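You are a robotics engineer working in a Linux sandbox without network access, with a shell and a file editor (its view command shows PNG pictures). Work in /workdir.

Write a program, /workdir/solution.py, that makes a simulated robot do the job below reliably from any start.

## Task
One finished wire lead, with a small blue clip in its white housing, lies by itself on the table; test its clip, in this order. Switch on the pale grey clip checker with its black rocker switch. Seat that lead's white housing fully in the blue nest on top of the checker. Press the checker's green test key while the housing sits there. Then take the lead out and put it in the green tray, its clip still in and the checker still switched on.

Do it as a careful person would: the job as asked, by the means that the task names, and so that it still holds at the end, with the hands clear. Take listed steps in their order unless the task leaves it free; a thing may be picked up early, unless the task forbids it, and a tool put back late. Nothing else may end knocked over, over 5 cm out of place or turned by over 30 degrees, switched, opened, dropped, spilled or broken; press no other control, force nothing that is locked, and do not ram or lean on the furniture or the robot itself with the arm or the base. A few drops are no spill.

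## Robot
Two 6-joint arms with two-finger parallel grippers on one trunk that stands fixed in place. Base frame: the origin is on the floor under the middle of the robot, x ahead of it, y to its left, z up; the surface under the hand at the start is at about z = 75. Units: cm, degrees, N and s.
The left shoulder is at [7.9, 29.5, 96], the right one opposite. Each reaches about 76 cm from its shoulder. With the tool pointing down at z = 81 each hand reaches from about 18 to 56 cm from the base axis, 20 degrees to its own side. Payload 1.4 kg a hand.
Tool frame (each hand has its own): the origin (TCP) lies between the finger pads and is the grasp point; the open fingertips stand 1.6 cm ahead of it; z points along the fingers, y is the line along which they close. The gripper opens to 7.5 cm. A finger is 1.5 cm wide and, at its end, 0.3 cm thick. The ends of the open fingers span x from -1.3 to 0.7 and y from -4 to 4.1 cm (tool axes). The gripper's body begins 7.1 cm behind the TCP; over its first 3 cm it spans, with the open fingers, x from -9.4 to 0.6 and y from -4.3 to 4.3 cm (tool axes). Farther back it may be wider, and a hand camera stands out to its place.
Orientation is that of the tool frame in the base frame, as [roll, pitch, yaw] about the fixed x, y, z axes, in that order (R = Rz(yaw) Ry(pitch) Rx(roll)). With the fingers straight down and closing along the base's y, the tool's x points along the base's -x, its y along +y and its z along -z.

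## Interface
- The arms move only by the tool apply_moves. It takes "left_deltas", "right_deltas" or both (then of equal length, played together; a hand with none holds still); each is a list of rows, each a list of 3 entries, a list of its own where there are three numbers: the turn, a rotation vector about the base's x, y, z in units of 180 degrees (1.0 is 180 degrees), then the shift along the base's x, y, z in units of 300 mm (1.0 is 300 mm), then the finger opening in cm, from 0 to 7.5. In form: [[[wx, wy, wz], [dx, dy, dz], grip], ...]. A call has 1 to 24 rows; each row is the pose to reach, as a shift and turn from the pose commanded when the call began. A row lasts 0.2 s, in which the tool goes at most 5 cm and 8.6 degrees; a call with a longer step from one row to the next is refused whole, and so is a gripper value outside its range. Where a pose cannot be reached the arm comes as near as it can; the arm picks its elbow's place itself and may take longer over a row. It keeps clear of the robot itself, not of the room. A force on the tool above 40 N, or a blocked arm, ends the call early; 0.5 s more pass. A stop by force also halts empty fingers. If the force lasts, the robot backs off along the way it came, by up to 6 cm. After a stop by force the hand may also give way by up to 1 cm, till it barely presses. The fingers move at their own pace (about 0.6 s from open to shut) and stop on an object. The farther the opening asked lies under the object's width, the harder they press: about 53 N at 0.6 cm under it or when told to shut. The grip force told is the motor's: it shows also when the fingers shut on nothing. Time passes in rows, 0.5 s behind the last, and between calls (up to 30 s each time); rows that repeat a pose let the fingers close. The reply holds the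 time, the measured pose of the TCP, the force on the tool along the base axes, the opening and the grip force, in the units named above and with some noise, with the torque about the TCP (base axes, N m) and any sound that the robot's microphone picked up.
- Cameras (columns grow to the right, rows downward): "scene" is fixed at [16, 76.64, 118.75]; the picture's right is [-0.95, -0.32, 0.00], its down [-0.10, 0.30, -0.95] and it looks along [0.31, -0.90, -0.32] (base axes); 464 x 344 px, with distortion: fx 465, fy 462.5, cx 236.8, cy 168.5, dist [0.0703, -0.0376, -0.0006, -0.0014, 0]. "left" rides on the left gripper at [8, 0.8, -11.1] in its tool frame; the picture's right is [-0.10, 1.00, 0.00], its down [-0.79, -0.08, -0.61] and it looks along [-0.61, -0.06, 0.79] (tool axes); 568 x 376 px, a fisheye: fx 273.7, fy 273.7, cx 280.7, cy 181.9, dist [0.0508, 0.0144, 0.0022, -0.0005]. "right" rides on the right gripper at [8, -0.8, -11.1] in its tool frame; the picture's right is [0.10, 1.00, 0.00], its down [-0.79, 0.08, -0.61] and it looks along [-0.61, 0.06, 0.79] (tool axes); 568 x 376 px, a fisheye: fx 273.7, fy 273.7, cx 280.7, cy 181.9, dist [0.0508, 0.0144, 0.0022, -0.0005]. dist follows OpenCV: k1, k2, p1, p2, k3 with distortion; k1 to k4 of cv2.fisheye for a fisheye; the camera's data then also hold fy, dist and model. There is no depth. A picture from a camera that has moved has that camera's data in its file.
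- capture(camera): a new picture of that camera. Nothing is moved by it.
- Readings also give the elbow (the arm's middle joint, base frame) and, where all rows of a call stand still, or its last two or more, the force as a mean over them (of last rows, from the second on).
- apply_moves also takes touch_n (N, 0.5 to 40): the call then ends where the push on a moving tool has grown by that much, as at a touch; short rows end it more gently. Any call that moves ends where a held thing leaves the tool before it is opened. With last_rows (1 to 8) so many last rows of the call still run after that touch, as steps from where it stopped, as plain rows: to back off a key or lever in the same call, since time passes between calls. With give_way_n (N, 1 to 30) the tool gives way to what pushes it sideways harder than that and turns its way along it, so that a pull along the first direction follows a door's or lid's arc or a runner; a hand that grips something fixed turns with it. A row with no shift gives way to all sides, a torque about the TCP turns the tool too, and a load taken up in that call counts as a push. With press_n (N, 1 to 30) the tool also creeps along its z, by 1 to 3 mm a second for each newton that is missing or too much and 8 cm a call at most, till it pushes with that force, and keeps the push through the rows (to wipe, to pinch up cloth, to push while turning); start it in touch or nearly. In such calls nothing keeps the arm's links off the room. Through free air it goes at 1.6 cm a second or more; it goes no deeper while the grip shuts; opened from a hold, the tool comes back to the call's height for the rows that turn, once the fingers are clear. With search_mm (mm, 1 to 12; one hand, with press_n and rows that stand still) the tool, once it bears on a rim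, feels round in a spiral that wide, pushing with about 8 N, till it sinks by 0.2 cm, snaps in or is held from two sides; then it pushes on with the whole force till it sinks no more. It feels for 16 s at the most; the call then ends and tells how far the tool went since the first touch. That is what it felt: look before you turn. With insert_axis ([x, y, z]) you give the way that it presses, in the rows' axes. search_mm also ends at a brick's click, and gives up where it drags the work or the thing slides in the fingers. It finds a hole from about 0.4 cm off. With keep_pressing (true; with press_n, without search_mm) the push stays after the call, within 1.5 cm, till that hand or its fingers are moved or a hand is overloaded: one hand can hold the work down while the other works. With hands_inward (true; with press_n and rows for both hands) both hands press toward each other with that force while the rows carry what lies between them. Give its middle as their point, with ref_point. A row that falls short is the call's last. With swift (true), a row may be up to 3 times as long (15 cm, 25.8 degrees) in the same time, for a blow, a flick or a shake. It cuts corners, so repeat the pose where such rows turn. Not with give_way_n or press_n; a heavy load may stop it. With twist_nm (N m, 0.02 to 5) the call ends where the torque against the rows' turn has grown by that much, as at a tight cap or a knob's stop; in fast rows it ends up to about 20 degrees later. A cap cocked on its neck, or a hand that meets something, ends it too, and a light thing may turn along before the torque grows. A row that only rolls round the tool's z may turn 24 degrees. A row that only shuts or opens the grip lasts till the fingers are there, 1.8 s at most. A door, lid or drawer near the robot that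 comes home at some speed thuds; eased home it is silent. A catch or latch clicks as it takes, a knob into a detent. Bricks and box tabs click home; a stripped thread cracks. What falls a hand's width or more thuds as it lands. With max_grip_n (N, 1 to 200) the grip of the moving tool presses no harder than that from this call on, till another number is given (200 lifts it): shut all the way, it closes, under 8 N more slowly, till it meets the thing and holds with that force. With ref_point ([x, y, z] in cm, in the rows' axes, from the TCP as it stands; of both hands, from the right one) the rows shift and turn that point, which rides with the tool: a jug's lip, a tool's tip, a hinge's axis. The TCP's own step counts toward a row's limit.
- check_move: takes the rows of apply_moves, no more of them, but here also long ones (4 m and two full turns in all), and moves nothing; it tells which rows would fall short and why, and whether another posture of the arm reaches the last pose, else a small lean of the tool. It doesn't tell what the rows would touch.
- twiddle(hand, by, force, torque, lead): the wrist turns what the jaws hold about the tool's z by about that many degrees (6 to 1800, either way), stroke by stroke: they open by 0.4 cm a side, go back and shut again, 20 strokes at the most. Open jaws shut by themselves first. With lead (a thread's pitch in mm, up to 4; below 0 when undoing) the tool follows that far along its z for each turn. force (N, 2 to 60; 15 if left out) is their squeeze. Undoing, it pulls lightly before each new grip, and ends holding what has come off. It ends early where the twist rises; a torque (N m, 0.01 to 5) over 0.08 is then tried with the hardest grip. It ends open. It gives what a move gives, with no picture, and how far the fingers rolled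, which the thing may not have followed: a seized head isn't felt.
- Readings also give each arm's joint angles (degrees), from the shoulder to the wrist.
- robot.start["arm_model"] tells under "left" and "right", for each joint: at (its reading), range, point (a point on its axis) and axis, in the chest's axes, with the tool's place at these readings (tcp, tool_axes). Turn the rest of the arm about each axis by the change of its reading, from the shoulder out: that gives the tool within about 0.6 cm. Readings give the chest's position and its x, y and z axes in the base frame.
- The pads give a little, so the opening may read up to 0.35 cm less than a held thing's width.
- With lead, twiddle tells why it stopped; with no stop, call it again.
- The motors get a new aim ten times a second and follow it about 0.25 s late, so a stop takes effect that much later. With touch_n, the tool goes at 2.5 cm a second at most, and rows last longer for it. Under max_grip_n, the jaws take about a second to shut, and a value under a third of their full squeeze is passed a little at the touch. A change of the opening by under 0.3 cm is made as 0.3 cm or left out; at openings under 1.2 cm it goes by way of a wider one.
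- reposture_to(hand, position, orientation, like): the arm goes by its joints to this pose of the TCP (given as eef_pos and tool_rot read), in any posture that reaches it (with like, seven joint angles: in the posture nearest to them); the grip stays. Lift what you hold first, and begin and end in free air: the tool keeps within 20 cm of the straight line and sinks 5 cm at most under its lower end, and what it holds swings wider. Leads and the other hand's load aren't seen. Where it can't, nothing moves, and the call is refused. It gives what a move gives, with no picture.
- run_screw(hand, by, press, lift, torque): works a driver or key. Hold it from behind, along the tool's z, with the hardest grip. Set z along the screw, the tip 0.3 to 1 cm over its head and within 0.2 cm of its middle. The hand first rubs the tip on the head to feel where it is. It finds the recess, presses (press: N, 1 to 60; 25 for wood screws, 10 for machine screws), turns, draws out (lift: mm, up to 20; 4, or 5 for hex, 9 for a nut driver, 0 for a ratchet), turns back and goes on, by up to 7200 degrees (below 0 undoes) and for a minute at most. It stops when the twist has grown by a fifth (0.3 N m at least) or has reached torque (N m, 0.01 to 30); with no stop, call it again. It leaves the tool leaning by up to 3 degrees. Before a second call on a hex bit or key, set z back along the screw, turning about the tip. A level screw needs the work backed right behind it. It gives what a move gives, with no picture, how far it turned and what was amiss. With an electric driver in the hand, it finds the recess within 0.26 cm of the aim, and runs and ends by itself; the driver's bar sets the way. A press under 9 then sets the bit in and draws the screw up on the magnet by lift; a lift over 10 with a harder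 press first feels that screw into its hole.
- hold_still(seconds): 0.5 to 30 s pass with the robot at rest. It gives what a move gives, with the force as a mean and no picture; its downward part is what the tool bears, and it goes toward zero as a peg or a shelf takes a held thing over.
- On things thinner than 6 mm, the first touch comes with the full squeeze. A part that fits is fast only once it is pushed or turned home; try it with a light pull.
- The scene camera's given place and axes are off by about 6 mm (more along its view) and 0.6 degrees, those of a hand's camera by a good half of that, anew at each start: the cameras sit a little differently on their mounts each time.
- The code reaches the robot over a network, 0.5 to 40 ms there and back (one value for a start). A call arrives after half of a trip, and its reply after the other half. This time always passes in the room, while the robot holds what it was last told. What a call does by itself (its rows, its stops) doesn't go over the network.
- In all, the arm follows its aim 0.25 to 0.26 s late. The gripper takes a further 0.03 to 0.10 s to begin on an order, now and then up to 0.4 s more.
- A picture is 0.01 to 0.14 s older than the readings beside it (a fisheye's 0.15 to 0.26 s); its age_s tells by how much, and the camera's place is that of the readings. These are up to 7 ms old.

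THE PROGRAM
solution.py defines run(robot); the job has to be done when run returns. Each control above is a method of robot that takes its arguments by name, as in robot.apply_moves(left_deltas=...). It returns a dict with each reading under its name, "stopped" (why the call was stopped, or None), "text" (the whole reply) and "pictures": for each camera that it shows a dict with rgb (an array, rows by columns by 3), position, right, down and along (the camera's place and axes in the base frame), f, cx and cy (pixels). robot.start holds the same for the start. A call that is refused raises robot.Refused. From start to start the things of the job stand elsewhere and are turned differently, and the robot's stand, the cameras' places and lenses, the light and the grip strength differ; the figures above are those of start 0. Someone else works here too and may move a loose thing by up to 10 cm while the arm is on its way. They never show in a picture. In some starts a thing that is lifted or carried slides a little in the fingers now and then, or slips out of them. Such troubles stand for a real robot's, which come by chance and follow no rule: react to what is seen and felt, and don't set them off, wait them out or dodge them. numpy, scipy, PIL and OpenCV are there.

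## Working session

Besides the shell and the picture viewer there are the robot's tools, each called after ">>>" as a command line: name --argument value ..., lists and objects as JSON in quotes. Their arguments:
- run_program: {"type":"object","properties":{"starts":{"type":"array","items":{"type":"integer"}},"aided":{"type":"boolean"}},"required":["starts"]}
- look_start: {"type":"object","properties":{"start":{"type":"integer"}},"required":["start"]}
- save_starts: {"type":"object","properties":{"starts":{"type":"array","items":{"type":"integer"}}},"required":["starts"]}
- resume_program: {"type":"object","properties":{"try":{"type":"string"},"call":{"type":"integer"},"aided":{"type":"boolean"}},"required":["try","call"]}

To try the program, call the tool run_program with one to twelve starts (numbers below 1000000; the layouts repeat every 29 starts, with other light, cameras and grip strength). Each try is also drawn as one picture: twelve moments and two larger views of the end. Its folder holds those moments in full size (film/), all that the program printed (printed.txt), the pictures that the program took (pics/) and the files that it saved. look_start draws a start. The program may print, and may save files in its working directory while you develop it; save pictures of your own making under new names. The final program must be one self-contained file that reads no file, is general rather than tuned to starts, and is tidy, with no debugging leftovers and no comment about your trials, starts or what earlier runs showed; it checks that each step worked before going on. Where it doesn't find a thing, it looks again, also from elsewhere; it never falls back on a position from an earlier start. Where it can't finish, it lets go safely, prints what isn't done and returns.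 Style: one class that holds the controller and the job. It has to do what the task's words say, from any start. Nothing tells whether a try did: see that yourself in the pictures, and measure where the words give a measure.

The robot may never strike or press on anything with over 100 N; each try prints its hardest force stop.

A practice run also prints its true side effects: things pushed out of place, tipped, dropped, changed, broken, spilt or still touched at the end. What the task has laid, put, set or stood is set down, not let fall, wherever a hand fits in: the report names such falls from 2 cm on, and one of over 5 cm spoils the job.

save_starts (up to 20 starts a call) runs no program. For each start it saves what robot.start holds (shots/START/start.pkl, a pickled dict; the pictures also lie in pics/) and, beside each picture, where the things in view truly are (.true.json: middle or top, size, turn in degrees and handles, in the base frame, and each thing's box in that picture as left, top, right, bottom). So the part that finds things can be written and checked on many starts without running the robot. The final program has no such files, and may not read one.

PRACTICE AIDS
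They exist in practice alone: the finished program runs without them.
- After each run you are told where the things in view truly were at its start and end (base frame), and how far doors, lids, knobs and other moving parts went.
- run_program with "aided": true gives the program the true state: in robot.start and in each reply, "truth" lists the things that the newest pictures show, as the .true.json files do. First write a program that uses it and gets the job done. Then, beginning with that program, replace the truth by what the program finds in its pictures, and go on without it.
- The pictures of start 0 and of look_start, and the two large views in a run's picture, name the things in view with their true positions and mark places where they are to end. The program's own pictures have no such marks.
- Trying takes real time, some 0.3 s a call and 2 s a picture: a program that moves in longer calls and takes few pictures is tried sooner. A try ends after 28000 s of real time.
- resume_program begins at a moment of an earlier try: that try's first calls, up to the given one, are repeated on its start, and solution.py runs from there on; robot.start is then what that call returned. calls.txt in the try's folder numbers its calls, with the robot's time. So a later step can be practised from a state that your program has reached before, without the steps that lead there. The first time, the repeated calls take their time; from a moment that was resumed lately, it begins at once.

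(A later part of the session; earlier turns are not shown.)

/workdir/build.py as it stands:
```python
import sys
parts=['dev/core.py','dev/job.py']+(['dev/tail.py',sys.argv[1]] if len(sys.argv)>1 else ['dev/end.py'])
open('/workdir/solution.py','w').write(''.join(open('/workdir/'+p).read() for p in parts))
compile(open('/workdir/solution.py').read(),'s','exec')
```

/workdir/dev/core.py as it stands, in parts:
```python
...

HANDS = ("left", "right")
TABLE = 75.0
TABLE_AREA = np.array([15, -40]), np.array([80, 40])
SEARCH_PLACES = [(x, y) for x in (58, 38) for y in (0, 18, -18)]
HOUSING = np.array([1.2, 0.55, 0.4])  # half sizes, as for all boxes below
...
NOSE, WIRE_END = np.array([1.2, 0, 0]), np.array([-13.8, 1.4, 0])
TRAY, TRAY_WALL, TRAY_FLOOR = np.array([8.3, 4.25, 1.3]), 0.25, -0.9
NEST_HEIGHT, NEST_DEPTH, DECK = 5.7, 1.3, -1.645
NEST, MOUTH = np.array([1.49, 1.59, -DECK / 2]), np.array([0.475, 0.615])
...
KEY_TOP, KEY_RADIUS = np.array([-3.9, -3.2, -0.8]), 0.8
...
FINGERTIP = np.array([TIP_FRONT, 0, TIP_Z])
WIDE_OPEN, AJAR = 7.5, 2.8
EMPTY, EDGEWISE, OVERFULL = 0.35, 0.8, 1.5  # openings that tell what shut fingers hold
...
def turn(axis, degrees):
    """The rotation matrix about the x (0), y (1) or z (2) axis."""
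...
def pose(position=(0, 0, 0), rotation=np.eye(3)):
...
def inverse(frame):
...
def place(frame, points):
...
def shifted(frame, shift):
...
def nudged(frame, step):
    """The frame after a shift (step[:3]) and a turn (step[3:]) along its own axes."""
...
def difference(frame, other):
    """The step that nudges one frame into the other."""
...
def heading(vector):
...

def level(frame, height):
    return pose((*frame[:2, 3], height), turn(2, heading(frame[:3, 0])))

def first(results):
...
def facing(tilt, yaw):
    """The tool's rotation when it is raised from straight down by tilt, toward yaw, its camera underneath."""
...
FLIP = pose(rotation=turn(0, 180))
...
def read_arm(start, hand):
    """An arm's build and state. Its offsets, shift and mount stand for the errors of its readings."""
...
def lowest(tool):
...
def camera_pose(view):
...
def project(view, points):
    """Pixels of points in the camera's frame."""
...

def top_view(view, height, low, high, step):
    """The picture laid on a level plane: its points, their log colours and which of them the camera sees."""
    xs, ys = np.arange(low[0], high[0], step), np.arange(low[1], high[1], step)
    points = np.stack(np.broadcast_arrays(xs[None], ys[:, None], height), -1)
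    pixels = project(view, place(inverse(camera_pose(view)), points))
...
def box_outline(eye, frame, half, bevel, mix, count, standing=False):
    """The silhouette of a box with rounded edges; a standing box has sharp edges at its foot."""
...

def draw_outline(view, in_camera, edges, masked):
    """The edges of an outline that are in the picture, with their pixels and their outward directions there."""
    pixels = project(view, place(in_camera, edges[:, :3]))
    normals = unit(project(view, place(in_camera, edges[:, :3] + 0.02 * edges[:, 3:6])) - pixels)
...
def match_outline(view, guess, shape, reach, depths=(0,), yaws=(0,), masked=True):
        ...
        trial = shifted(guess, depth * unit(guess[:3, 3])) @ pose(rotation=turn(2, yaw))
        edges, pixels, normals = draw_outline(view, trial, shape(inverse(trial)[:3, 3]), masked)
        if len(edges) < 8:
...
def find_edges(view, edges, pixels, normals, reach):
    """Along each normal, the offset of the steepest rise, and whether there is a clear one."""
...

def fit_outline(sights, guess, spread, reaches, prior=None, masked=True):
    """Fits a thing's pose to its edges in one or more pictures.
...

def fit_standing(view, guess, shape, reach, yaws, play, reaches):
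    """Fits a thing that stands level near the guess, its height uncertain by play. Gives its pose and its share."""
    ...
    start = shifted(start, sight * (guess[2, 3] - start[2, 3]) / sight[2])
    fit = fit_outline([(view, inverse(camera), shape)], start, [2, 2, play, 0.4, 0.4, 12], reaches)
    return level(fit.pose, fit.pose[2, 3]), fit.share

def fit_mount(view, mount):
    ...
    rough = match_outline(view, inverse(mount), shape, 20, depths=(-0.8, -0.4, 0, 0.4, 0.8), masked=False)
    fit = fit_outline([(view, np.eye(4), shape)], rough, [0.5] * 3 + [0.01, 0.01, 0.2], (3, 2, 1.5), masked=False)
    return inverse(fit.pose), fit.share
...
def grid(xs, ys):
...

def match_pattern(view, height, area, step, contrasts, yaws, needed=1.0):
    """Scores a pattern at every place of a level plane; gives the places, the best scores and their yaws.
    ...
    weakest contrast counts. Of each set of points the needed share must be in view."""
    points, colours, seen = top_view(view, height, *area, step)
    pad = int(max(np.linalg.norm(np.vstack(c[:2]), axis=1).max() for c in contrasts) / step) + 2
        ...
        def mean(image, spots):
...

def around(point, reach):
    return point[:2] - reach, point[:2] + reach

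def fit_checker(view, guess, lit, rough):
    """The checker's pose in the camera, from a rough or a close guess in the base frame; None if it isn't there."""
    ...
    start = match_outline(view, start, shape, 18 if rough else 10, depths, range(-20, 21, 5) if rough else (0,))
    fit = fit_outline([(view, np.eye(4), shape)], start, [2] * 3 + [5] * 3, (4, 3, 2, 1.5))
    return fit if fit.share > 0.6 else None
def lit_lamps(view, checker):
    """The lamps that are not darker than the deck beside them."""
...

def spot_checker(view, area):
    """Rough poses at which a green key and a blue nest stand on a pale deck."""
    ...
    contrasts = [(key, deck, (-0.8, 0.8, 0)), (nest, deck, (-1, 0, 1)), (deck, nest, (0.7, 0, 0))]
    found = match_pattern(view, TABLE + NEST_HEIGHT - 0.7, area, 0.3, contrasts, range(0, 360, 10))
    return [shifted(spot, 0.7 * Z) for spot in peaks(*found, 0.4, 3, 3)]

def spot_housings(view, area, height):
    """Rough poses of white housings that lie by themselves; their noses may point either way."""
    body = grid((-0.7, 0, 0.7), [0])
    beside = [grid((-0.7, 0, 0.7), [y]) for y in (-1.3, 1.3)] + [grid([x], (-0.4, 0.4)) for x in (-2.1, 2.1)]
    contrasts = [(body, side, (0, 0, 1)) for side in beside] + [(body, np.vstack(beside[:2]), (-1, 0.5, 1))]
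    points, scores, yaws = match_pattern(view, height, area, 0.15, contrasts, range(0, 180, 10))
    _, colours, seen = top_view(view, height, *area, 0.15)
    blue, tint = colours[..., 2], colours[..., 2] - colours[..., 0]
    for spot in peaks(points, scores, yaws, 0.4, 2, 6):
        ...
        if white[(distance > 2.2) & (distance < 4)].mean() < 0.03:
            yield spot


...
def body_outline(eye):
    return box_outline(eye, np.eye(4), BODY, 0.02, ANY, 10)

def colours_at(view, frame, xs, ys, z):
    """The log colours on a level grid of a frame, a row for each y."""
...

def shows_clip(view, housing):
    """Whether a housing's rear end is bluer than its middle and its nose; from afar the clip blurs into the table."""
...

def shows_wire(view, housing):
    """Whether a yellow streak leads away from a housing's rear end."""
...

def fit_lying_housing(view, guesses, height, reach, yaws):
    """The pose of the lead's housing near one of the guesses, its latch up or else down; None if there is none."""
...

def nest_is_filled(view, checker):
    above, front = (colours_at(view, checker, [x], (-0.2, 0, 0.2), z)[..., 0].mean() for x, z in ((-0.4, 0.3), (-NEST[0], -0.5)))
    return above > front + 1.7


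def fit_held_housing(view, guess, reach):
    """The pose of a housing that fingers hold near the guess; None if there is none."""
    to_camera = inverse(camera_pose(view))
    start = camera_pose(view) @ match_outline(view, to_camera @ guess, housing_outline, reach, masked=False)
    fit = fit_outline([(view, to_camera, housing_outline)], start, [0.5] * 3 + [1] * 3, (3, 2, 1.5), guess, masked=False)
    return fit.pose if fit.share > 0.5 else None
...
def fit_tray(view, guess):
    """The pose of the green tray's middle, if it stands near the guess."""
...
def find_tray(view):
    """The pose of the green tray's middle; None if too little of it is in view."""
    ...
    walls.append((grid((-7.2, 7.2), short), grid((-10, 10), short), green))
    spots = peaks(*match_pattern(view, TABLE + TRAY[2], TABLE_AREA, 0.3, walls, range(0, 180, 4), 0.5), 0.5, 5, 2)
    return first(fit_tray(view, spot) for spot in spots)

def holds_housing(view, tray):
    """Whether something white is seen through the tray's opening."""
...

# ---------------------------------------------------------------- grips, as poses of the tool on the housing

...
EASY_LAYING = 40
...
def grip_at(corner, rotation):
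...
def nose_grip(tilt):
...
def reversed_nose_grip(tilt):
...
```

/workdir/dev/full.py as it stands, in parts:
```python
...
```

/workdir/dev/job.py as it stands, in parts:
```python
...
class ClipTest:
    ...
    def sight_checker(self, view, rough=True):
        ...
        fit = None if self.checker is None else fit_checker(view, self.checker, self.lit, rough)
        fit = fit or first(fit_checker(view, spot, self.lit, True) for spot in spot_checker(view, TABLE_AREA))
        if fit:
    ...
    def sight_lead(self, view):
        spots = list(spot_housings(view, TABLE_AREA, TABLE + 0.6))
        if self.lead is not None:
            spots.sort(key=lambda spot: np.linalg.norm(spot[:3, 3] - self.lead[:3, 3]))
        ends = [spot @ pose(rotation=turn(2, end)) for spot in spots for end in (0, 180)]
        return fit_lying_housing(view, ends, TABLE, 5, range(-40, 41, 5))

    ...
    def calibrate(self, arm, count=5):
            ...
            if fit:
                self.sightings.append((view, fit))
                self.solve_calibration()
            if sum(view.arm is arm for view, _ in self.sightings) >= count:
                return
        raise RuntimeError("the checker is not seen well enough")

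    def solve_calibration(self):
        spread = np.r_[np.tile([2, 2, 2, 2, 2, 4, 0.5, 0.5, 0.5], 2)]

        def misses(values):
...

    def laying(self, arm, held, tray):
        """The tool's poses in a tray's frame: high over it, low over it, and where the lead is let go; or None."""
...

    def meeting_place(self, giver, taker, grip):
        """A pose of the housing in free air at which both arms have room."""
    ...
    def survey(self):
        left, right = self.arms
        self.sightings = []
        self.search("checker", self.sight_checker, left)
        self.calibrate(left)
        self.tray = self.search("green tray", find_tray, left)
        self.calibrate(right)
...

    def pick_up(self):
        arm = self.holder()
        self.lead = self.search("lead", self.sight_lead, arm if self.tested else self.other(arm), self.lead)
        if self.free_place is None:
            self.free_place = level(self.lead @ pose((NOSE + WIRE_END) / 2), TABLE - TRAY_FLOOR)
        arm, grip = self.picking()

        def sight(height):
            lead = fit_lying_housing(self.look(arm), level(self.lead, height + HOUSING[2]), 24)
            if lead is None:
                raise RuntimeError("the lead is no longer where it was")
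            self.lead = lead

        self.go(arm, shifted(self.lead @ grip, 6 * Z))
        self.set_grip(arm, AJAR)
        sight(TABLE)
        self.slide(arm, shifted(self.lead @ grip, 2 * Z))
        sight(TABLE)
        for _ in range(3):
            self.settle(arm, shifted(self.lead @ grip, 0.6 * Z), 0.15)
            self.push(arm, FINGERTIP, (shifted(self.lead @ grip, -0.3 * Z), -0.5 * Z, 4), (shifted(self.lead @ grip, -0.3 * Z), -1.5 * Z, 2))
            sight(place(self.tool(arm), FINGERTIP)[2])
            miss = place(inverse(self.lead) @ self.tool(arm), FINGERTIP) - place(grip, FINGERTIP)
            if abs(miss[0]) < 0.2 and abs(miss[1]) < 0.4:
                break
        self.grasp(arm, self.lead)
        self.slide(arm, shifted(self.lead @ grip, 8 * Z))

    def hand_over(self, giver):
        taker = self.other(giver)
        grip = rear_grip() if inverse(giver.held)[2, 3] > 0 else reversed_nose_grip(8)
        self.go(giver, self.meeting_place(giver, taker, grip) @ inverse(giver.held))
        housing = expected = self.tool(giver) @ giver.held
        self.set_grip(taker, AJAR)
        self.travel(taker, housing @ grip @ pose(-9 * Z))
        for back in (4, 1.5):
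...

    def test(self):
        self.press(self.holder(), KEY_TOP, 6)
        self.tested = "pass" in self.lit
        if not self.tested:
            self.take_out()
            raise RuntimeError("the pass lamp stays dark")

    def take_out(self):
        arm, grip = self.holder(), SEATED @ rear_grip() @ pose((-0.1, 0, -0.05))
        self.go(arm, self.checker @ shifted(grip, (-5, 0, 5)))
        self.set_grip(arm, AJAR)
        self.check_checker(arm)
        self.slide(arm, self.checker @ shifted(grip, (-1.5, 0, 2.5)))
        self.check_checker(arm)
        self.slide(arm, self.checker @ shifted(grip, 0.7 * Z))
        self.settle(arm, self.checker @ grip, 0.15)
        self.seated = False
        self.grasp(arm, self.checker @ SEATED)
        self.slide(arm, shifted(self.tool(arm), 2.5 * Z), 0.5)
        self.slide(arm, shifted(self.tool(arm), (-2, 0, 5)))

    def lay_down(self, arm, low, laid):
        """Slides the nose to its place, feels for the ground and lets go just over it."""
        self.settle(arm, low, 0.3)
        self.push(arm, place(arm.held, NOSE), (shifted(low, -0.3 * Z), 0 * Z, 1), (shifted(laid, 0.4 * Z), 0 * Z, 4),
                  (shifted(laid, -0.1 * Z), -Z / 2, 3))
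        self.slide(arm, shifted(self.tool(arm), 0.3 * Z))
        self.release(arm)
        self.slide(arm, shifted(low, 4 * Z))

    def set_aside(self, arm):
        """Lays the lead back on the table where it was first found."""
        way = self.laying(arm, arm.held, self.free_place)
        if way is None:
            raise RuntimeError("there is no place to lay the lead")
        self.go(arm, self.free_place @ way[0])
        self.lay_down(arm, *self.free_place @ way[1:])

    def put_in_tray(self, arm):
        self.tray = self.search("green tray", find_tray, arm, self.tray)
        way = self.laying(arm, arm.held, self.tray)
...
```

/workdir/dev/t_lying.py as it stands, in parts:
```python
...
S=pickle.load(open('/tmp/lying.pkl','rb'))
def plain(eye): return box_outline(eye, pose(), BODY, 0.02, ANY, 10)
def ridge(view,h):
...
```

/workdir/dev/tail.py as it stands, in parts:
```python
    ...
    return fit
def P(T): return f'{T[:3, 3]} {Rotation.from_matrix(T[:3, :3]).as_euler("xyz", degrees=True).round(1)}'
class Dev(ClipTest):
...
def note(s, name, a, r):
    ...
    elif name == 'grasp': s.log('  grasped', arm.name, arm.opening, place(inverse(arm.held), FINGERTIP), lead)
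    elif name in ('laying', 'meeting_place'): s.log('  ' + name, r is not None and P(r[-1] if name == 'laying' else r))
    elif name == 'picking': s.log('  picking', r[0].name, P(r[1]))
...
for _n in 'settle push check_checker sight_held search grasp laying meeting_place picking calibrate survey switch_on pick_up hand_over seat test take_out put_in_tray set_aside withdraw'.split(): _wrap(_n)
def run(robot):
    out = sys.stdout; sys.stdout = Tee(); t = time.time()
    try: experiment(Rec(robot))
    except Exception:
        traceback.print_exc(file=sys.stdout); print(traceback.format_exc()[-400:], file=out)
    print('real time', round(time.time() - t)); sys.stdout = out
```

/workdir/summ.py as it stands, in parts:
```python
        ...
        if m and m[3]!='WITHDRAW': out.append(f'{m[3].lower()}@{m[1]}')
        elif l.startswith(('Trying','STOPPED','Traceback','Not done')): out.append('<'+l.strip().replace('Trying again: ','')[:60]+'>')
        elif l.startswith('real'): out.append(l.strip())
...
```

```bash
cd /workdir && python3 - <<'E'
p='dev/core.py'; s=open(p).read()
def rep(a,b):
    global s
    assert s.count(a)==1,(a,s.count(a))
    s=s.replace(a,b)
old=s[s.index('def nest_is_filled('):s.index('def fit_held_housing(')]
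rep(old,'''def nest_is_filled(view, checker):
    """Whether something far less blue than the nest's front stands in its mouth."""
    mouth, front = (blueness(view, checker, [x], z) for x, z in ((-HOUSING[2], 0.2), (-NEST[0], -0.5)))
    return mouth < front - 0.5


''')
old=s[s.index('def shows_clip('):s.index('def shows_wire(')]
rep(old,'''def blueness(view, frame, xs, z):
    """The greatest excess of blue over red among some places along a frame's x."""
    return (colours_at(view, frame, xs, (-0.2, 0, 0.2), z) @ (-1, 0, 1)).mean(0).max()


def shows_clip(view, housing):
    """Whether a housing's rear end is bluer than its middle and its nose; from afar the clip blurs into the table."""
    ends = np.array([1.3, 1.45, 1.6, 1.75])
    margin = np.interp(np.linalg.norm(housing[:3, 3] - camera_pose(view)[:3, 3]), (20, 32), (0.9, 0.25))
    return blueness(view, housing, -ends, 0.2) > blueness(view, housing, [0, *ends], 0.2) + margin


''')
rep('''def level(frame, height):
    return pose((*frame[:2, 3], height), turn(2, heading(frame[:3, 0])))''','''def level(frame, height=None):
    return pose((*frame[:2, 3], frame[2, 3] if height is None else height), turn(2, heading(frame[:3, 0])))''')
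rep('level(fit.pose, fit.pose[2, 3])','level(fit.pose)')
open(p,'w').write(s)

p='dev/job.py'; s=open(p).read()
rep('''            if fit:
                self.sightings.append((view, fit))
                self.solve_calibration()
''','''            if fit:
                self.sightings.append((view, fit))
                if abs(self.solve_calibration()).max() > 8:
                    raise RuntimeError("the sightings of the checker disagree")
''')
rep('''    def solve_calibration(self):
''','''    def solve_calibration(self):
        """Fits the arms' errors and the checker's place to the sightings; gives the misses in standard deviations."""
''')
old=s[s.index('    def laying('):s.index('    def meeting_place(')]
rep(old,'''    def nest_arms(self):
        """The arms that can work at the nest, the one nearer to the tray first."""
        arms = [arm for arm in self.arms if self.can_seat(arm, inverse(rear_grip()))]
        if not arms:
            raise RuntimeError("the nest is out of reach")
        return sorted(arms, key=lambda arm: np.linalg.norm(self.tray[:3, 3] - arm.base))

    def laying(self, arm, held, tray):
        """The cheapest way to lay the lead in a tray: its cost and, in the tray's frame, a high, a low and a last pose."""
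        for cost, tool in layings(held):
            if clears_tray(tool):
                inward = -np.sign(place(tool @ held, NOSE)[0]) * X
                way = [shifted(tool, inward + 5 * Z), shifted(tool, inward + 0.8 * Z), tool]
                if self.room(arm, *tray @ way) > 8:
                    return SimpleNamespace(cost=cost, way=way)
        return SimpleNamespace(cost=np.inf, way=None)

    def picking(self, likely):
        """The arm and the grip with which to pick the lead up; once it is tested, those that lay it best in the tray."""
        lead = level(self.lead)
        grips = [nose_grip(tilt) for tilt in (10, 20, 30, 40)] + [reversed_nose_grip(tilt) for tilt in (15, 30, 40)]
        options = [(arm, grip) for arm, grip in product((likely, self.other(likely)), grips)
                   if self.room(arm, lead @ grip, shifted(lead @ grip, 8 * Z)) > 8]
        if not options:
            raise RuntimeError("the lead lies out of reach")
        return min(options, key=lambda option: self.tested and self.laying(option[0], inverse(option[1]), self.tray).cost)

''')
rep('''        self.sightings = []
        self.search(''','''        self.sightings = []
        for arm in self.arms:
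            arm.offsets, arm.shift = np.zeros(6), np.zeros(3)
        self.search(''')
old=s[s.index('    def pick_up('):s.index('        self.go(giver, self.meeting_place')]
rep(old,'''    def pick_up(self):
        """Takes the lead by its nose; before the test, with the hand that is to pass it to the one at the nest."""
        likely = self.nest_arms()[0] if self.tested else self.other(self.nest_arms()[0])
        self.lead = self.search("lead", self.sight_lead, likely, self.lead)
        if self.free_place is None:
            self.free_place = level(self.lead @ pose((NOSE + WIRE_END) / 2), TABLE - TRAY_FLOOR)
        arm, grip = self.picking(likely)

        def above(height):
            return shifted(level(self.lead) @ grip, height * Z)

        def sight(table):
            lead = fit_lying_housing(self.look(arm), [self.lead], table, 24, range(-20, 21, 5))
            if lead is None:
                raise RuntimeError("the lead is no longer where it was")
            self.lead = lead

        self.go(arm, above(6))
        self.set_grip(arm, AJAR)
        sight(TABLE)
        self.slide(arm, above(2))
        sight(TABLE)
        for _ in range(3):
            self.settle(arm, above(0.6), 0.15)
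            self.push(arm, FINGERTIP, (above(-0.3), -0.5 * Z, 4), (above(-0.3), -1.5 * Z, 2))
            sight(place(self.tool(arm), FINGERTIP)[2])
            miss = place(inverse(level(self.lead)) @ self.tool(arm), FINGERTIP) - place(grip, FINGERTIP)
            if abs(miss[0]) < 0.2 and abs(miss[1]) < 0.4:
                break
        self.grasp(arm, self.lead)
        self.slide(arm, above(8))

    def hand_over(self, giver):
        taker, grip = self.other(giver), second_grip(giver.held)
''')
s=s[:s.index('    def test(self):')]+'''    def test(self):
        for _ in range(2):
            self.press(self.nest_arms()[0], KEY_TOP, 6)
            if "pass" in self.lit:
                self.tested = True
                return
        self.take_out()
        raise RuntimeError("the pass lamp stays dark")

    def take_out(self):
        """Lifts the lead out of the nest. A far tray calls for a grip on the nose, so the farther arm does it then."""
        arms, grip = self.nest_arms(), SEATED @ rear_grip() @ pose((-0.1, 0, -0.05))
        arm = arms[0] if self.laying(arms[0], inverse(rear_grip()), self.tray).cost <= EASY_LAYING else arms[-1]

        def above(height, back=0):
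            return self.checker @ shifted(grip, (-back, 0, height))

        self.go(arm, above(5, 5))
        self.set_grip(arm, AJAR)
        self.seated = nest_is_filled(self.check_checker(arm), self.checker)
        if not self.seated:
            raise RuntimeError("the housing is no longer in the nest")
        self.slide(arm, above(2.5, 1.5))
        self.check_checker(arm)
        self.slide(arm, above(0.7))
        self.settle(arm, above(0), 0.15)
        self.grasp(arm, self.checker @ SEATED)
        self.slide(arm, shifted(self.tool(arm), 2.5 * Z), 0.5)
        self.seated = False
        self.slide(arm, above(5, 5))
        view = self.check_checker(arm)
        self.lit = lit_lamps(view, self.checker)
        self.check_held(view)

    def lay_down(self, arm, low, laid):
        """Slides the nose to its place, feels for the ground and lets go just over it."""
        self.settle(arm, low, 0.3)
        self.push(arm, place(arm.held, NOSE), (shifted(low, -0.3 * Z), 0 * Z, 1), (shifted(laid, 0.4 * Z), 0 * Z, 4),
                  (shifted(laid, -0.1 * Z), -Z / 2, 3))
        self.slide(arm, shifted(self.tool(arm), 0.3 * Z))
        self.release(arm)
        self.slide(arm, shifted(low, 4 * Z))

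    def set_aside(self, arm):
        """Lays the lead back on the table where it was first found."""
        way = self.laying(arm, arm.held, self.free_place).way
        if way is None:
            return self.hand_over(arm)
        self.go(arm, self.free_place @ way[0])
        self.lay_down(arm, *self.free_place @ way[1:])

    def put_in_tray(self, arm):
        self.tray = self.search("green tray", find_tray, arm, self.tray)
        own = self.laying(arm, arm.held, self.tray)
        if own.cost > EASY_LAYING and self.laying(self.other(arm), inverse(second_grip(arm.held)), self.tray).cost < own.cost:
            return self.hand_over(arm)
        if own.way is None:
            raise RuntimeError("the green tray is out of reach")
        self.go(arm, self.tray @ own.way[0])
        tray = fit_tray(self.look(arm), self.tray)
        if tray is None:
            raise RuntimeError("the green tray is no longer where it was")
        self.lay_down(arm, *tray @ own.way[1:])
        self.tray = self.search("lead in the green tray", find_filled_tray, arm, tray)
        self.in_tray = True

    def advance(self):
        """Takes the step that the state of the job calls for."""
        arm = first(arm for arm in self.arms if arm.held is not None)
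        if arm is None:
            if not self.surveyed:
                self.survey()
            elif "power" not in self.lit:
                self.switch_on()
            elif not self.seated:
                self.pick_up()
            elif not self.tested:
                self.test()
            else:
                self.take_out()
        elif arm.opening < EDGEWISE or not self.surveyed:  # after a slip the fingers may have caught the wire
            self.set_aside(arm)
        elif self.tested:
            self.put_in_tray(arm)
        elif on_nose(arm.held):
            self.hand_over(arm)
        elif self.can_seat(arm, arm.held):
            self.seat(arm)
        else:  # the latch faces the wrong way, and setting the lead down from this grip turns it over
            self.set_aside(arm)

    def withdraw(self, arm):
        if not arm.parked:
            if lowest(self.tool(arm)) < TABLE + 8:
                self.slide(arm, shifted(self.tool(arm), 3 * Z))
            self.back_off(arm, 5)

    def attempt(self, step, *arguments):
        """Whether a step went through."""
        try:
            step(*arguments)
        except (RuntimeError, ValueError, self.robot.Refused) as trouble:
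            print("Trouble:", trouble)
            return False
        return True

    def undone(self):
        steps = {"switch the checker on": "power" in self.lit, "seat the housing": self.seated or self.tested,
                 "get a pass from the test key": self.tested, "put the lead in the green tray": self.in_tray}
        return [step for step, done in steps.items() if not done]

    def run(self):
        troubles = 0
        for _ in range(MOST_STEPS):
            if not self.attempt(self.advance):
                troubles += 1
                self.surveyed &= troubles % 3 > 0
                for step, arm in product((self.withdraw, self.park), self.arms):
                    self.attempt(step, arm)
            if not self.undone() or troubles == MOST_TROUBLES:
                break
        for arm in self.arms * 2:
            if arm.held is not None:
                self.attempt(self.set_aside, arm)
        for arm in self.arms:
            self.attempt(self.park, arm)
        if self.undone():
            print("Not done:", "; ".join(self.undone()))
'''
open(p,'w').write(s)

p='dev/core.py'; s=open(p).read()
old=s[s.index('def holds_housing('):s.index('# ---------------------------------------------------------------- grips')]
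rep(old,'''def find_filled_tray(view):
    """The pose of the green tray's middle, if something white is seen through its opening."""
    tray = find_tray(view)
    if tray is None:
        return None
    points, colours, seen = top_view(view, TABLE + 2 * TRAY[2], *around(tray[:3, 3], 10), 0.1)
    inside = seen & np.all(abs(place(inverse(tray), points)[..., :2]) < TRAY[:2] - 0.6, axis=2)
    white = inside & np.all(colours - np.median(colours[inside], axis=0) > (1.0, 0.3, 0.5), axis=2)
    return tray if cv2.erode(white.astype(np.uint8), np.ones((6, 6))).any() else None


''')
rep('HANDS = ("left", "right")\n','HANDS = ("left", "right")\nMOST_STEPS, MOST_TROUBLES = 40, 9\n')
open(p,'w').write(s)
open('dev/end.py','w').write('''

def run(robot):
    ClipTest(robot).run()
''')
p='dev/tail.py'; s=open(p).read()
rep('''elif name in ('laying', 'meeting_place'): s.log('  ' + name, r is not None and P(r[-1] if name == 'laying' else r))''','''elif name == 'laying': s.log('  laying', arm.name, round(r.cost), r.way and P(r.way[-1] @ a[1]))
    elif name == 'meeting_place': s.log('  meeting_place', P(r))''')
open(p,'w').write(s)
E
sed -i "s/l.startswith(('Trying',/l.startswith(('Trouble','INJ','Trying',/; s/replace('Trying again: ','')/replace('Trouble: ','')/" summ.py
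python3 build.py dev/full.py && cat > dev/t_plan2.py <<'E'
import sys,pickle,time; sys.path.insert(0,'/workdir'); import os; os.chdir('/tmp')
from solution import *
from multiprocessing import Pool
lay=pickle.load(open('/workdir/dev/layouts.pkl','rb'))
def desc(l,held):
    if not l.way: return '-'
    h=l.way[-1]@held; n=place(h,NOSE)
    return f'{l.cost:.0f}: {np.degrees(np.arcsin(-h[2,0])):.0f}/{np.degrees(np.arctan2(h[2,1],h[2,2])):.0f} {n[0]:.1f},{n[1]:.1f}'
def one(s):
    c,t,yaw=lay[s]
    st=pickle.load(open(f'/workdir/shots/{s}/start.pkl','rb'))
    j=ClipTest.__new__(ClipTest); j.arms=[read_arm(st,h) for h in HANDS]; j.tested=False
    j.checker=pose(c+(23.5,7.7,5.3)); j.tray=pose(t,turn(2,yaw)); j.lead=pose(c); a=j.nest_arms()
    return f'{s} {[x.name[0] for x in a]} '+' | '.join(n+' '+desc(j.laying(x,inverse(g),j.tray),inverse(g)) for n,x,g in [('R',a[0],rear_grip()),('N8',j.arms[0],grip_at((1.35,0,-.4),facing(8,180))),('N15',j.arms[0],reversed_nose_grip(15)),('N20',j.arms[0],grip_at((1.2,0,-.4),facing(20,180)))])
print('\n'.join(Pool(8).map(one,range(29))))
E
python3 dev/t_plan2.py
```

```text
0 ['l', 'r'] R 50: 50/174 -7.4,1.9 | N8 8: 5/0 -7.6,0.9 | N15 4: -0/-0 -7.6,0.9 | N20 24: 0/0 -7.2,0.9
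1 ['l', 'r'] R 35: 35/176 7.4,-1.9 | N8 4: -0/-0 7.6,-0.9 | N15 4: -0/-0 7.6,-0.9 | N20 24: 0/0 7.2,-0.9
2 ['l', 'r'] R 15: 11/-166 -7.4,1.9 | N8 4: -0/-0 -7.6,0.9 | N15 4: -0/-0 -7.6,0.9 | N20 24: 0/0 -7.2,0.9
3 ['r'] R - | N8 27: 3/-30 -7.7,0.0 | N15 44: 3/-30 -7.2,0.9 | N20 47: 3/-30 -7.2,0.0
4 ['l', 'r'] R 5: 5/180 -7.4,1.9 | N8 4: -0/-0 -7.6,0.9 | N15 4: -0/-0 -7.6,0.9 | N20 24: 0/0 -7.2,0.9
5 ['l', 'r'] R 25: 19/163 7.4,-1.9 | N8 4: -0/-0 7.6,-0.9 | N15 4: -0/-0 7.6,-0.9 | N20 24: 0/0 7.2,-0.9
6 ['l', 'r'] R 5: 5/180 7.4,-1.9 | N8 4: -0/-0 7.6,-0.9 | N15 4: -0/-0 7.6,-0.9 | N20 24: 0/0 7.2,-0.9
7 ['l', 'r'] R 5: 5/180 7.4,-1.9 | N8 4: -0/-0 7.6,-0.9 | N15 4: -0/-0 7.6,-0.9 | N20 24: 0/0 7.2,-0.9
8 ['l', 'r'] R 15: 11/-166 7.4,1.9 | N8 4: -0/-0 7.6,-0.9 | N15 4: -0/-0 7.6,-0.9 | N20 24: 0/0 7.2,-0.9
9 ['l', 'r'] R 30: 30/177 7.4,-1.9 | N8 4: -0/-0 7.6,-0.9 | N15 4: -0/-0 7.6,-0.9 | N20 24: 0/0 7.2,-0.9
10 ['l', 'r'] R 15: 11/-166 -7.4,1.9 | N8 4: -0/-0 -7.6,0.9 | N15 4: -0/-0 -7.6,0.9 | N20 24: 0/0 -7.2,0.9
11 ['l', 'r'] R 5: 5/180 7.4,-1.9 | N8 4: -0/-0 -7.6,0.9 | N15 4: -0/-0 -7.6,0.9 | N20 24: 0/0 -7.2,0.9
12 ['l', 'r'] R 20: 20/178 -7.4,1.9 | N8 4: -0/-0 -7.6,0.9 | N15 4: -0/-0 -7.6,0.9 | N20 24: 0/0 -7.2,0.9
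13 ['l', 'r'] R 20: 16/-166 7.4,1.9 | N8 4: -0/-0 7.6,-0.9 | N15 4: -0/-0 7.6,-0.9 | N20 24: 0/0 7.2,-0.9
14 ['l', 'r'] R 5: 5/180 -7.4,1.9 | N8 4: -0/-0 -7.6,0.9 | N15 4: -0/-0 -7.6,0.9 | N20 24: 0/0 -7.2,0.9
15 ['l', 'r'] R 35: 35/176 -7.4,1.9 | N8 4: -0/-0 -7.6,0.9 | N15 4: -0/-0 -7.6,0.9 | N20 24: 0/0 -7.2,0.9
16 ['l', 'r'] R 5: 5/180 7.4,-1.9 | N8 4: -0/-0 7.6,-0.9 | N15 4: -0/-0 7.6,-0.9 | N20 24: 0/0 7.2,-0.9
17 ['l', 'r'] R 5: 5/180 7.4,1.9 | N8 4: -0/-0 7.6,-0.9 | N15 4: -0/-0 7.6,-0.9 | N20 24: 0/0 7.2,-0.9
18 ['l'] R 30: 30/177 7.4,-1.9 | N8 4: -0/-0 7.6,-0.9 | N15 4: -0/-0 7.6,-0.9 | N20 24: 0/0 7.2,-0.9
19 ['l', 'r'] R 5: 5/180 -7.4,1.9 | N8 5: 1/-15 -7.4,1.9 | N15 24: -0/-0 -7.2,-0.9 | N20 32: 1/-15 -7.2,0.0
20 ['l', 'r'] R 5: 5/180 7.4,-1.9 | N8 4: -0/-0 7.6,-0.9 | N15 4: -0/-0 7.6,-0.9 | N20 24: 0/0 7.2,-0.9
21 ['l', 'r'] R 60: 60/171 7.4,-1.9 | N8 52: 2/30 7.3,0.0 | N15 34: 10/1 7.2,-0.9 | N20 28: 5/0 7.2,-0.9
22 ['l', 'r'] R 40: 40/176 -7.4,1.9 | N8 4: -0/-0 -7.6,0.9 | N15 4: -0/-0 -7.6,0.9 | N20 24: 0/0 -7.2,0.9
23 ['l', 'r'] R 10: 10/179 7.4,-1.9 | N8 4: -0/-0 7.6,-0.9 | N15 4: -0/-0 7.6,-0.9 | N20 24: 0/0 7.2,-0.9
24 ['l', 'r'] R 45: 28/-152 7.4,1.9 | N8 4: -0/-0 7.6,-0.9 | N15 4: -0/-0 7.6,-0.9 | N20 24: 0/0 7.2,-0.9
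25 ['l', 'r'] R 5: 5/180 -7.4,-1.9 | N8 4: -0/-0 -7.6,0.9 | N15 4: -0/-0 -7.6,0.9 | N20 24: 0/0 -7.2,0.9
26 ['l'] R 20: 14/164 7.4,-1.9 | N8 4: -0/-0 7.6,-0.9 | N15 4: -0/-0 7.6,-0.9 | N20 24: 0/0 7.2,-0.9
27 ['l', 'r'] R 15: 11/-166 -7.4,-1.9 | N8 4: -0/-0 -7.6,0.9 | N15 4: -0/-0 -7.6,0.9 | N20 24: 0/0 -7.2,0.9
28 ['l', 'r'] R 35: 35/176 -7.4,1.9 | N8 4: -0/-0 -7.6,0.9 | N15 4: -0/-0 -7.6,0.9 | N20 24: 0/0 -7.2,0.9
```

```bash
cd /workdir && cat > dev/t_lying2.py <<'E'
import sys; sys.path.insert(0,'/workdir/dev')
from util import *
from multiprocessing import Pool
S=pickle.load(open('/tmp/lying.pkl','rb'))
def sight(v):
    ends=[s@pose(rotation=turn(2,e)) for s in spot_housings(v,TABLE_AREA,TABLE+.6) for e in (0,180)]
    return fit_lying_housing(v,ends,TABLE,5,range(-40,41,5))
def one(s):
    kind,run,call,v,g=s; t=time.time()
    h=fit_lying_housing(v,[g],TABLE,24,range(-20,21,5)) if 'near' in kind else sight(v)
    if h is None: return kind,run,call,'none',0
    d=difference(level(g),level(h))
    return kind,run,call,('up' if h[2,2]>0 else 'down')+('' if kind=='tray' or (np.linalg.norm(d[:2])<1.5 and abs(d[5])<20) else ' WRONG'),time.time()-t
def two(d):
    st,V=views(d,sorted(glob.glob(d+'/state_*'))[-1]); out=[]
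    for c,v in V.items():
        h=sight(v)
        if h is not None: out.append((d.split('/')[-1],c,h[2,2]>0,h[:2,3].round(1),np.linalg.norm(h[:2,3]-st['checker'][:2,3]+(23.5,7.7)),overlay(v,inverse(camera_pose(v))@h,body_outline(inverse(inverse(camera_pose(v))@h)[:3,3]),60,zoom=2,label=f'{c} {h[2,2]:.0f}')))
    return out
if __name__=='__main__':
    from collections import Counter
    R=Pool(8).map(one,S); print(Counter((r[0],r[3]) for r in R), max(r[4] for r in R)); print([r[:4] for r in R if r[3] not in('up','down') and r[0]!='tray'])
    R=sum(Pool(8).map(two,sorted(glob.glob('/workdir/runs/020_*')+glob.glob('/workdir/runs/019_*'))),[])
    print(Counter((bool(r[2]),bool(r[4]<2)) for r in R)); odd=[r for r in R if r[4]>=2 or not r[2]]
    mont([r[5] for r in odd][:60],12,'/workdir/pics/v.png')
E
time python3 dev/t_lying2.py
```

```text
Counter({('up_near', 'up'): 119, ('up_far', 'up'): 36, ('tray', 'none'): 16, ('tray', 'down'): 15, ('down_near', 'down'): 8, ('tray', 'up'): 2, ('down_far', 'down'): 2}) 4.213360786437988
[]
Counter({(True, True): 238, (True, False): 66, (False, False): 19, (False, True): 12})
real	4m6.311s
user	7m50.375s
sys	0m10.436s
```

View /workdir/pics/v.png

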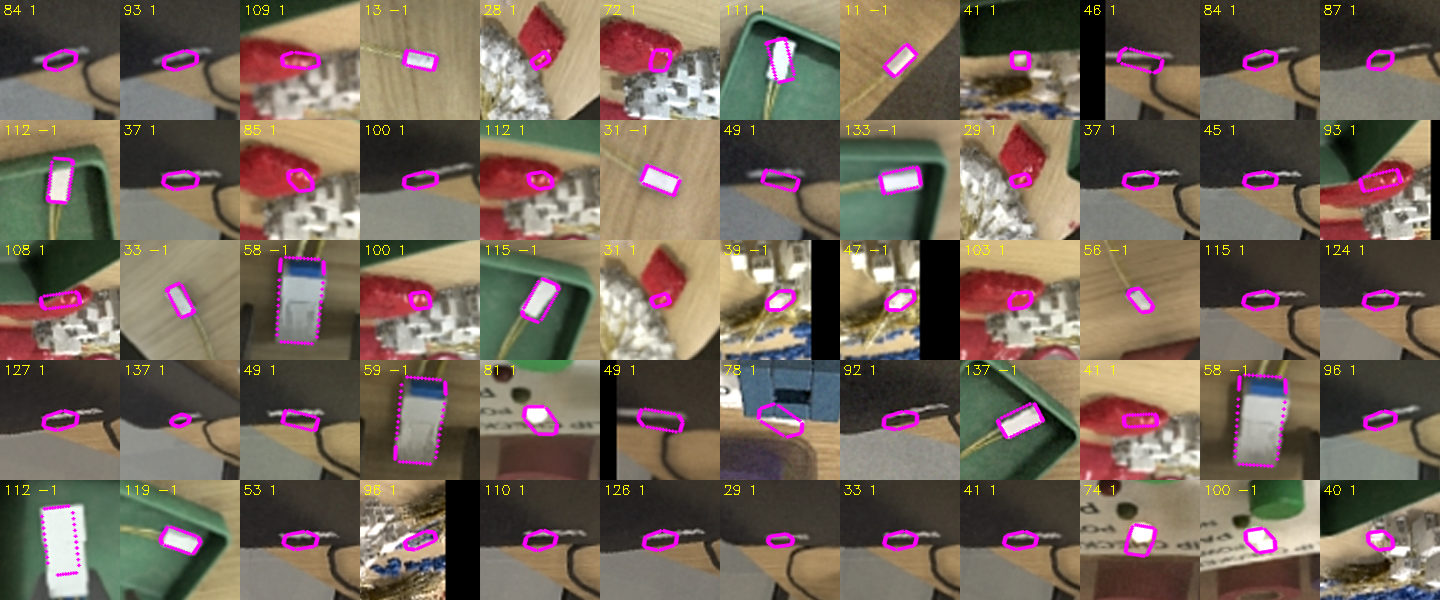

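```bash
cd /workdir && nproc && cat > dev/t_lying3.py <<'E'
import sys; sys.path.insert(0,'/workdir/dev')
from util import *
from multiprocessing import Pool
def two(d):
    st,V=views(d,sorted(glob.glob(d+'/state_*'))[-1]); out=[]; log=open(d+'/log.txt').read()
    import re
    searches={int(m) for m in re.findall(r'\[(\d+) [^\]]*\]   found',log)}
    for c,v in V.items():
        eye=camera_pose(v)[:3,3]
        if eye[2]<TABLE+15: continue
        for s in spot_housings(v,TABLE_AREA,TABLE+.6):
            for e in (0,180):
                for k,shape in enumerate((housing_outline,body_outline)):
                    h,share=fit_standing(v,level(s@pose(rotation=turn(2,e)),TABLE+.4),shape,5,range(-40,41,5),.05,(3,2,1.5))
                    if share<.3: continue
                    ends=np.array([1.3,1.45,1.6,1.75]); clip=blueness(v,h,-ends,.2)-blueness(v,h,[0,*ends],.2)
                    ac=(colours_at(v,h,np.linspace(-2,-3.2,7),np.linspace(-.9,.9,13),-.1)@(0,1,-1)).mean(1); wire=ac[3:-3].max()-max(ac[0],ac[-1])
                    body=colours_at(v,h,(-.7,0,.7),(-.2,.2),.2).reshape(-1,3); dist=np.linalg.norm(h[:3,3]-eye)
                    true=np.linalg.norm(h[:2,3]-st['checker'][:2,3]+(23.5,7.7))<2; intray=np.linalg.norm(h[:2,3]-st['tray'][:2,3])<8
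                    out.append(dict(run=d[-10:],call=c,search=c in searches,k=k,true=true,intray=intray,fwd=h[0,0]>.5,share=share,clip=clip,wire=wire,dist=dist,elev=np.degrees(np.arcsin((eye[2]-h[2,3])/dist)),dark=body[:,2].min(),tint=(body@(-1,0,1)).mean(),pos=h[:2,3]))
    return out
R=sum(Pool(8).map(two,sorted(glob.glob('/workdir/runs/020_*')+glob.glob('/workdir/runs/019_*'))),[])
pickle.dump(R,open('/tmp/cands.pkl','wb'))
E
time python3 dev/t_lying3.py; cat > dev/t_lying4.py <<'E'
import pickle,numpy as np; np.set_printoptions(precision=2,suppress=True,linewidth=200)
R=pickle.load(open('/tmp/cands.pkl','rb')); K='share clip wire dist elev dark tint'.split(); print(K)
ok=lambda r: r['share']>.35 and (r['clip']>np.interp(r['dist'],(20,32),(.9,.25)) if r['k']==0 else r['wire']>.1)
for name,f in dict(true_search=lambda r:r['true'] and r['fwd'] and r['search'] and r['k']==0,true_other=lambda r:r['true'] and r['fwd'] and not r['search'] and r['k']==0,true_back=lambda r:r['true'] and not r['fwd'],tray=lambda r:r['intray'] and r['k']==1,false_search=lambda r:not r['true'] and not r['intray'] and r['search'],false_other=lambda r:not r['true'] and not r['intray'] and not r['search']).items():
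    A=np.array([[r[k] for k in K] for r in R if f(r) and ok(r)]); print(name,len(A))
    if len(A): print(np.percentile(A,(0,10,90,100),axis=0))
E
python3 dev/t_lying4.py
```

```text
2
['share', 'clip', 'wire', 'dist', 'elev', 'dark', 'tint']
true_search 60
[[ 0.53  0.26 -0.14 33.41 35.78 -2.   -0.47]
 [ 0.64  0.39 -0.09 36.5  38.63 -1.61 -0.25]
 [ 0.96  0.88  0.21 45.42 66.44 -0.67  0.05]
 [ 0.99  1.3   0.28 48.53 67.44 -0.33  0.11]]
true_other 137
[[ 0.53  0.25 -0.19 18.73 35.18 -1.97 -0.45]
 [ 0.61  0.34 -0.11 19.79 44.57 -1.58 -0.27]
 [ 0.96  2.08  0.32 43.13 76.91 -0.52  0.06]
 [ 1.    2.36  0.36 49.14 82.87 -0.17  0.14]]
true_back 0
tray 13
[[ 0.42 -0.4   0.13 19.93 51.07 -1.29 -0.22]
 [ 0.47 -0.36  0.17 22.45 51.75 -1.16 -0.16]
 [ 0.96 -0.04  0.43 37.12 85.12 -0.36  0.09]
 [ 1.   -0.01  0.45 37.45 87.51 -0.18  0.11]]
false_search 1
[[ 0.68  0.27 -0.05 68.29 19.41 -3.38 -0.42]
 [ 0.68  0.27 -0.05 68.29 19.41 -3.38 -0.42]
 [ 0.68  0.27 -0.05 68.29 19.41 -3.38 -0.42]
 [ 0.68  0.27 -0.05 68.29 19.41 -3.38 -0.42]]
false_other 15
[[ 0.36  0.26 -0.41 30.64 15.29 -4.37 -2.35]
 [ 0.38  0.3  -0.2  30.99 19.75 -4.02 -1.83]
 [ 0.66  1.13  0.07 70.2  36.23 -2.5  -0.17]
 [ 0.69  1.66  0.21 70.64 36.62 -1.94  0.12]]
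real	2m30.276s
user	4m28.592s
sys	0m26.441s
```

```bash
cd /workdir && cat >> dev/t_lying4.py <<'E'
for r in R:
    if not r['true'] and not r['intray'] and ok(r) and r['elev']>28: print(r['run'],r['call'],r['k'],np.array([r[k] for k in K]),r['pos'])
E
python3 dev/t_lying4.py | tail -12
```

```text
 [ 0.68  0.27 -0.05 68.29 19.41 -3.38 -0.42]]
false_other 15
[[ 0.36  0.26 -0.41 30.64 15.29 -4.37 -2.35]
 [ 0.38  0.3  -0.2  30.99 19.75 -4.02 -1.83]
 [ 0.66  1.13  0.07 70.2  36.23 -2.5  -0.17]
 [ 0.69  1.66  0.21 70.64 36.62 -1.94  0.12]]
19_start16 28 0 [ 0.38  1.13 -0.04 65.75 36.44 -2.99 -1.64] [76.11 25.56]
19_start21 29 0 [ 0.36  1.14 -0.12 65.65 36.62 -3.58 -1.61] [76.14 21.11]
19_start23 31 0 [ 0.41  1.08 -0.1  66.44 35.9  -3.35 -1.83] [72.08 26.49]
19_start26 78 0 [ 0.57  1.66 -0.2  31.33 28.28 -2.85 -0.6 ] [78.9   2.96]
19_start26 78 0 [ 0.38  0.93 -0.41 30.77 28.86 -2.42  0.12] [78.29  3.52]
start50500 91 1 [ 0.53  0.32  0.21 30.64 29.53 -2.62 -0.3 ] [75.69 -8.08]
```

```bash
cd /workdir && python3 - <<'E'
p='dev/core.py'; s=open(p).read()
def rep(a,b,n=1):
    global s
    assert s.count(a)==n,(a,s.count(a))
    s=s.replace(a,b)
def between(a,b): return s[s.index(a):s.index(b)]
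rep(between('def fit_outline(','def fit_standing('),'''def fit_outline(view, to_camera, shape, guess, spread, reaches, prior=None, masked=True):
    """Fits a thing's pose, in the frame that to_camera starts from, to its edges in a picture.

    shape gives the thing's outline for an eye; spread says how far the pose may lie from the prior. Gives the pose,
    its covariance and the share of the outline that was found."""
    frame, prior, stiffness = guess, guess if prior is None else prior, np.diag(1 / np.square(spread))
    information, share = stiffness, 0.0
    for reach in reaches:
        edges, pixels, normals = draw_outline(view, to_camera @ frame, shape, masked)
        if len(edges) < 8:
            break
        offsets, clear = find_edges(view, edges, pixels, normals, reach)

        def misses(trial):
            return (((project(view, place(to_camera @ trial, edges[:, :3])) - pixels) * normals).sum(1) - offsets)[clear]

        for _ in range(3):
            miss = misses(frame)
            slopes = np.array([misses(nudged(frame, 1e-3 * axis)) - miss for axis in np.eye(6)]) / 1e-3
            weights = (1 + (miss / (0.35 * reach)) ** 2) ** -2 / 0.5 ** 2
            information = (slopes * weights) @ slopes.T + stiffness
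            pull = stiffness @ difference(frame, prior) - slopes @ (weights * miss)
            frame = nudged(frame, np.linalg.solve(information, pull))
        share = np.sum(np.abs(misses(frame)) < 0.7) / len(edges)
    return SimpleNamespace(pose=frame, covariance=np.linalg.inv(information), share=share)


''')
rep('''def draw_outline(view, in_camera, edges, masked):
    """The edges of an outline that are in the picture, with their pixels and their outward directions there."""
''','''def draw_outline(view, in_camera, shape, masked):
    """The edges of a thing that are in the picture, with their pixels and their outward directions there."""
    edges = shape(inverse(in_camera)[:3, 3])
''')
rep('draw_outline(view, trial, shape(inverse(trial)[:3, 3]), masked)','draw_outline(view, trial, shape, masked)')
rep('fit_outline([(view, inverse(camera), shape)], start,','fit_outline(view, inverse(camera), shape, start,')
rep('fit_outline([(view, np.eye(4), shape)], rough,','fit_outline(view, pose(), shape, rough,')
rep('fit_outline([(view, np.eye(4), shape)], start,','fit_outline(view, pose(), shape, start,')
rep('fit_outline([(view, to_camera, housing_outline)], start,','fit_outline(view, to_camera, housing_outline, start,')
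rep('box_outline(eye, np.eye(4),','box_outline(eye, pose(),',2)
rep('''def top_view(view, height, low, high, step):
    """The picture laid on a level plane: its points, their log colours and which of them the camera sees."""
    xs, ys = np.arange(low[0], high[0], step), np.arange(low[1], high[1], step)
''','''def top_view(view, height, step, area=TABLE_AREA):
    """The picture laid on a level plane: its points, their log colours and which of them the camera sees."""
    xs, ys = (np.arange(low, high, step) for low, high in area)
''')
rep('TABLE_AREA = np.array([15, -40]), np.array([80, 40])','TABLE_AREA = (15, 80), (-40, 40)')
rep('def match_pattern(view, height, area, step,','def match_pattern(view, height, step,')
rep('top_view(view, height, *area, step)','top_view(view, height, step)')
rep(between('def around(','def fit_checker('),'')
rep('def spot_checker(view, area):','def spot_checker(view):')
rep('TABLE + NEST_HEIGHT - 0.7, area, 0.3,','TABLE + NEST_HEIGHT - 0.7, 0.3,')
rep('''def spot_housings(view, area, height):
    """Rough poses of white housings that lie by themselves; their noses may point either way."""
    body = grid((-0.7, 0, 0.7), [0])
''','''def spot_housings(view):
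    """Rough poses of white housings that lie by themselves, near enough to be made out; each comes both ways round."""
    height, body = TABLE + 0.6, grid((-0.7, 0, 0.7), [0])
''')
rep('''    points, scores, yaws = match_pattern(view, height, area, 0.15, contrasts, range(0, 180, 10))
    _, colours, seen = top_view(view, height, *area, 0.15)
''','''    points, scores, yaws = match_pattern(view, height, 0.15, contrasts, range(0, 180, 10))
    scores[np.linalg.norm(points - camera_pose(view)[:3, 3], axis=2) > 55] = 0
    _, colours, seen = top_view(view, height, 0.15)
''')
rep('''            yield spot
''','''            yield from (spot, spot @ pose(rotation=turn(2, 180)))
''')
rep('TABLE + TRAY[2], TABLE_AREA, 0.3,','TABLE + TRAY[2], 0.3,')
rep('top_view(view, TABLE + 2 * TRAY[2], *around(tray[:3, 3], 10), 0.1)','top_view(view, TABLE + 2 * TRAY[2], 0.1, tray[:2, 3:] + (-10, 10))')
rep(between('def fit_lying_housing(','def nest_is_filled('),'''def fit_lying_housing(view, guesses, table, reach, yaws):
    """The pose of the lead's housing near one of the guesses, or None. Lying latch down, it hides its clip."""
    for shape, guess in product((housing_outline, body_outline), guesses):
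        housing, share = fit_standing(view, level(guess, table + HOUSING[2]), shape, reach, yaws, 0.05, (3, 2, 1.5))
        if share > 0.35 and shows_clip(view, housing):
            return housing
        if share > 0.35 and shape is body_outline and shows_wire(view, housing):
            return housing @ FLIP
    return None


''')
rep('ends = np.array([1.3, 1.45, 1.6, 1.75])','ends = np.linspace(1.0, 1.75, 6)')
open(p,'w').write(s)
p='dev/job.py'; s=open(p).read()
rep('spot_checker(view, TABLE_AREA)','spot_checker(view)')
rep('spot_housings(view, TABLE_AREA, TABLE + 0.6)','spot_housings(view)')
rep('''        ends = [spot @ pose(rotation=turn(2, end)) for spot in spots for end in (0, 180)]
''','')
rep('fit_lying_housing(view, ends,','fit_lying_housing(view, spots,')
open(p,'w').write(s)
p='dev/tail.py'; s=open(p).read()
rep(between('def fit_outline(','def P(T)'),'''def fit_outline(v, to_camera, shape, guess, spread, reaches, prior=None, masked=True):
    fit = _fit_outline(v, to_camera, shape, guess, spread, reaches, prior, masked)
    os.makedirs('fits', exist_ok=True)
    cv2.imwrite(f'fits/{len(FITS):03d}.png', _overlay(v, to_camera @ fit.pose, shape, masked, f'{len(FITS)} c{getattr(v, "call", 0)} {v.arm.name[0]} {fit.share:.2f}')[..., ::-1]); FITS.append(1)
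    return fit
''')
open(p,'w').write(s)
E
python3 build.py dev/full.py && cat > dev/t_lying2.py <<'E'
import sys; sys.path.insert(0,'/workdir/dev')
from util import *
from multiprocessing import Pool
S=pickle.load(open('/tmp/lying.pkl','rb'))
def one(s):
    kind,run,call,v,g=s; t=time.time()
    if kind=='tray': return kind,run,call,'up' if find_filled_tray(v) is not None else 'none',0
    h=fit_lying_housing(v,[g],TABLE,24,range(-20,21,5)) if 'near' in kind else fit_lying_housing(v,list(spot_housings(v)),TABLE,5,range(-40,41,5))
    if h is None: return kind,run,call,'none',0
    d=difference(level(g),level(h))
    return kind,run,call,('up' if h[2,2]>0 else 'down')+('' if (np.linalg.norm(d[:2])<1.5 and abs(d[5])<20) else ' WRONG'),time.time()-t
if __name__=='__main__':
    from collections import Counter
    R=Pool(2).map(one,S); print(Counter((r[0],r[3]) for r in R), max(r[4] for r in R)); print([r[:4] for r in R if r[3] not in('up','down')])
E
time python3 dev/t_lying2.py
```

```text
Counter({('up_near', 'up'): 119, ('up_far', 'up'): 36, ('tray', 'up'): 33, ('down_near', 'down'): 8, ('down_far', 'down'): 2}) 0.7899980545043945
[]
real	0m21.120s
user	0m33.396s
sys	0m6.205s
```

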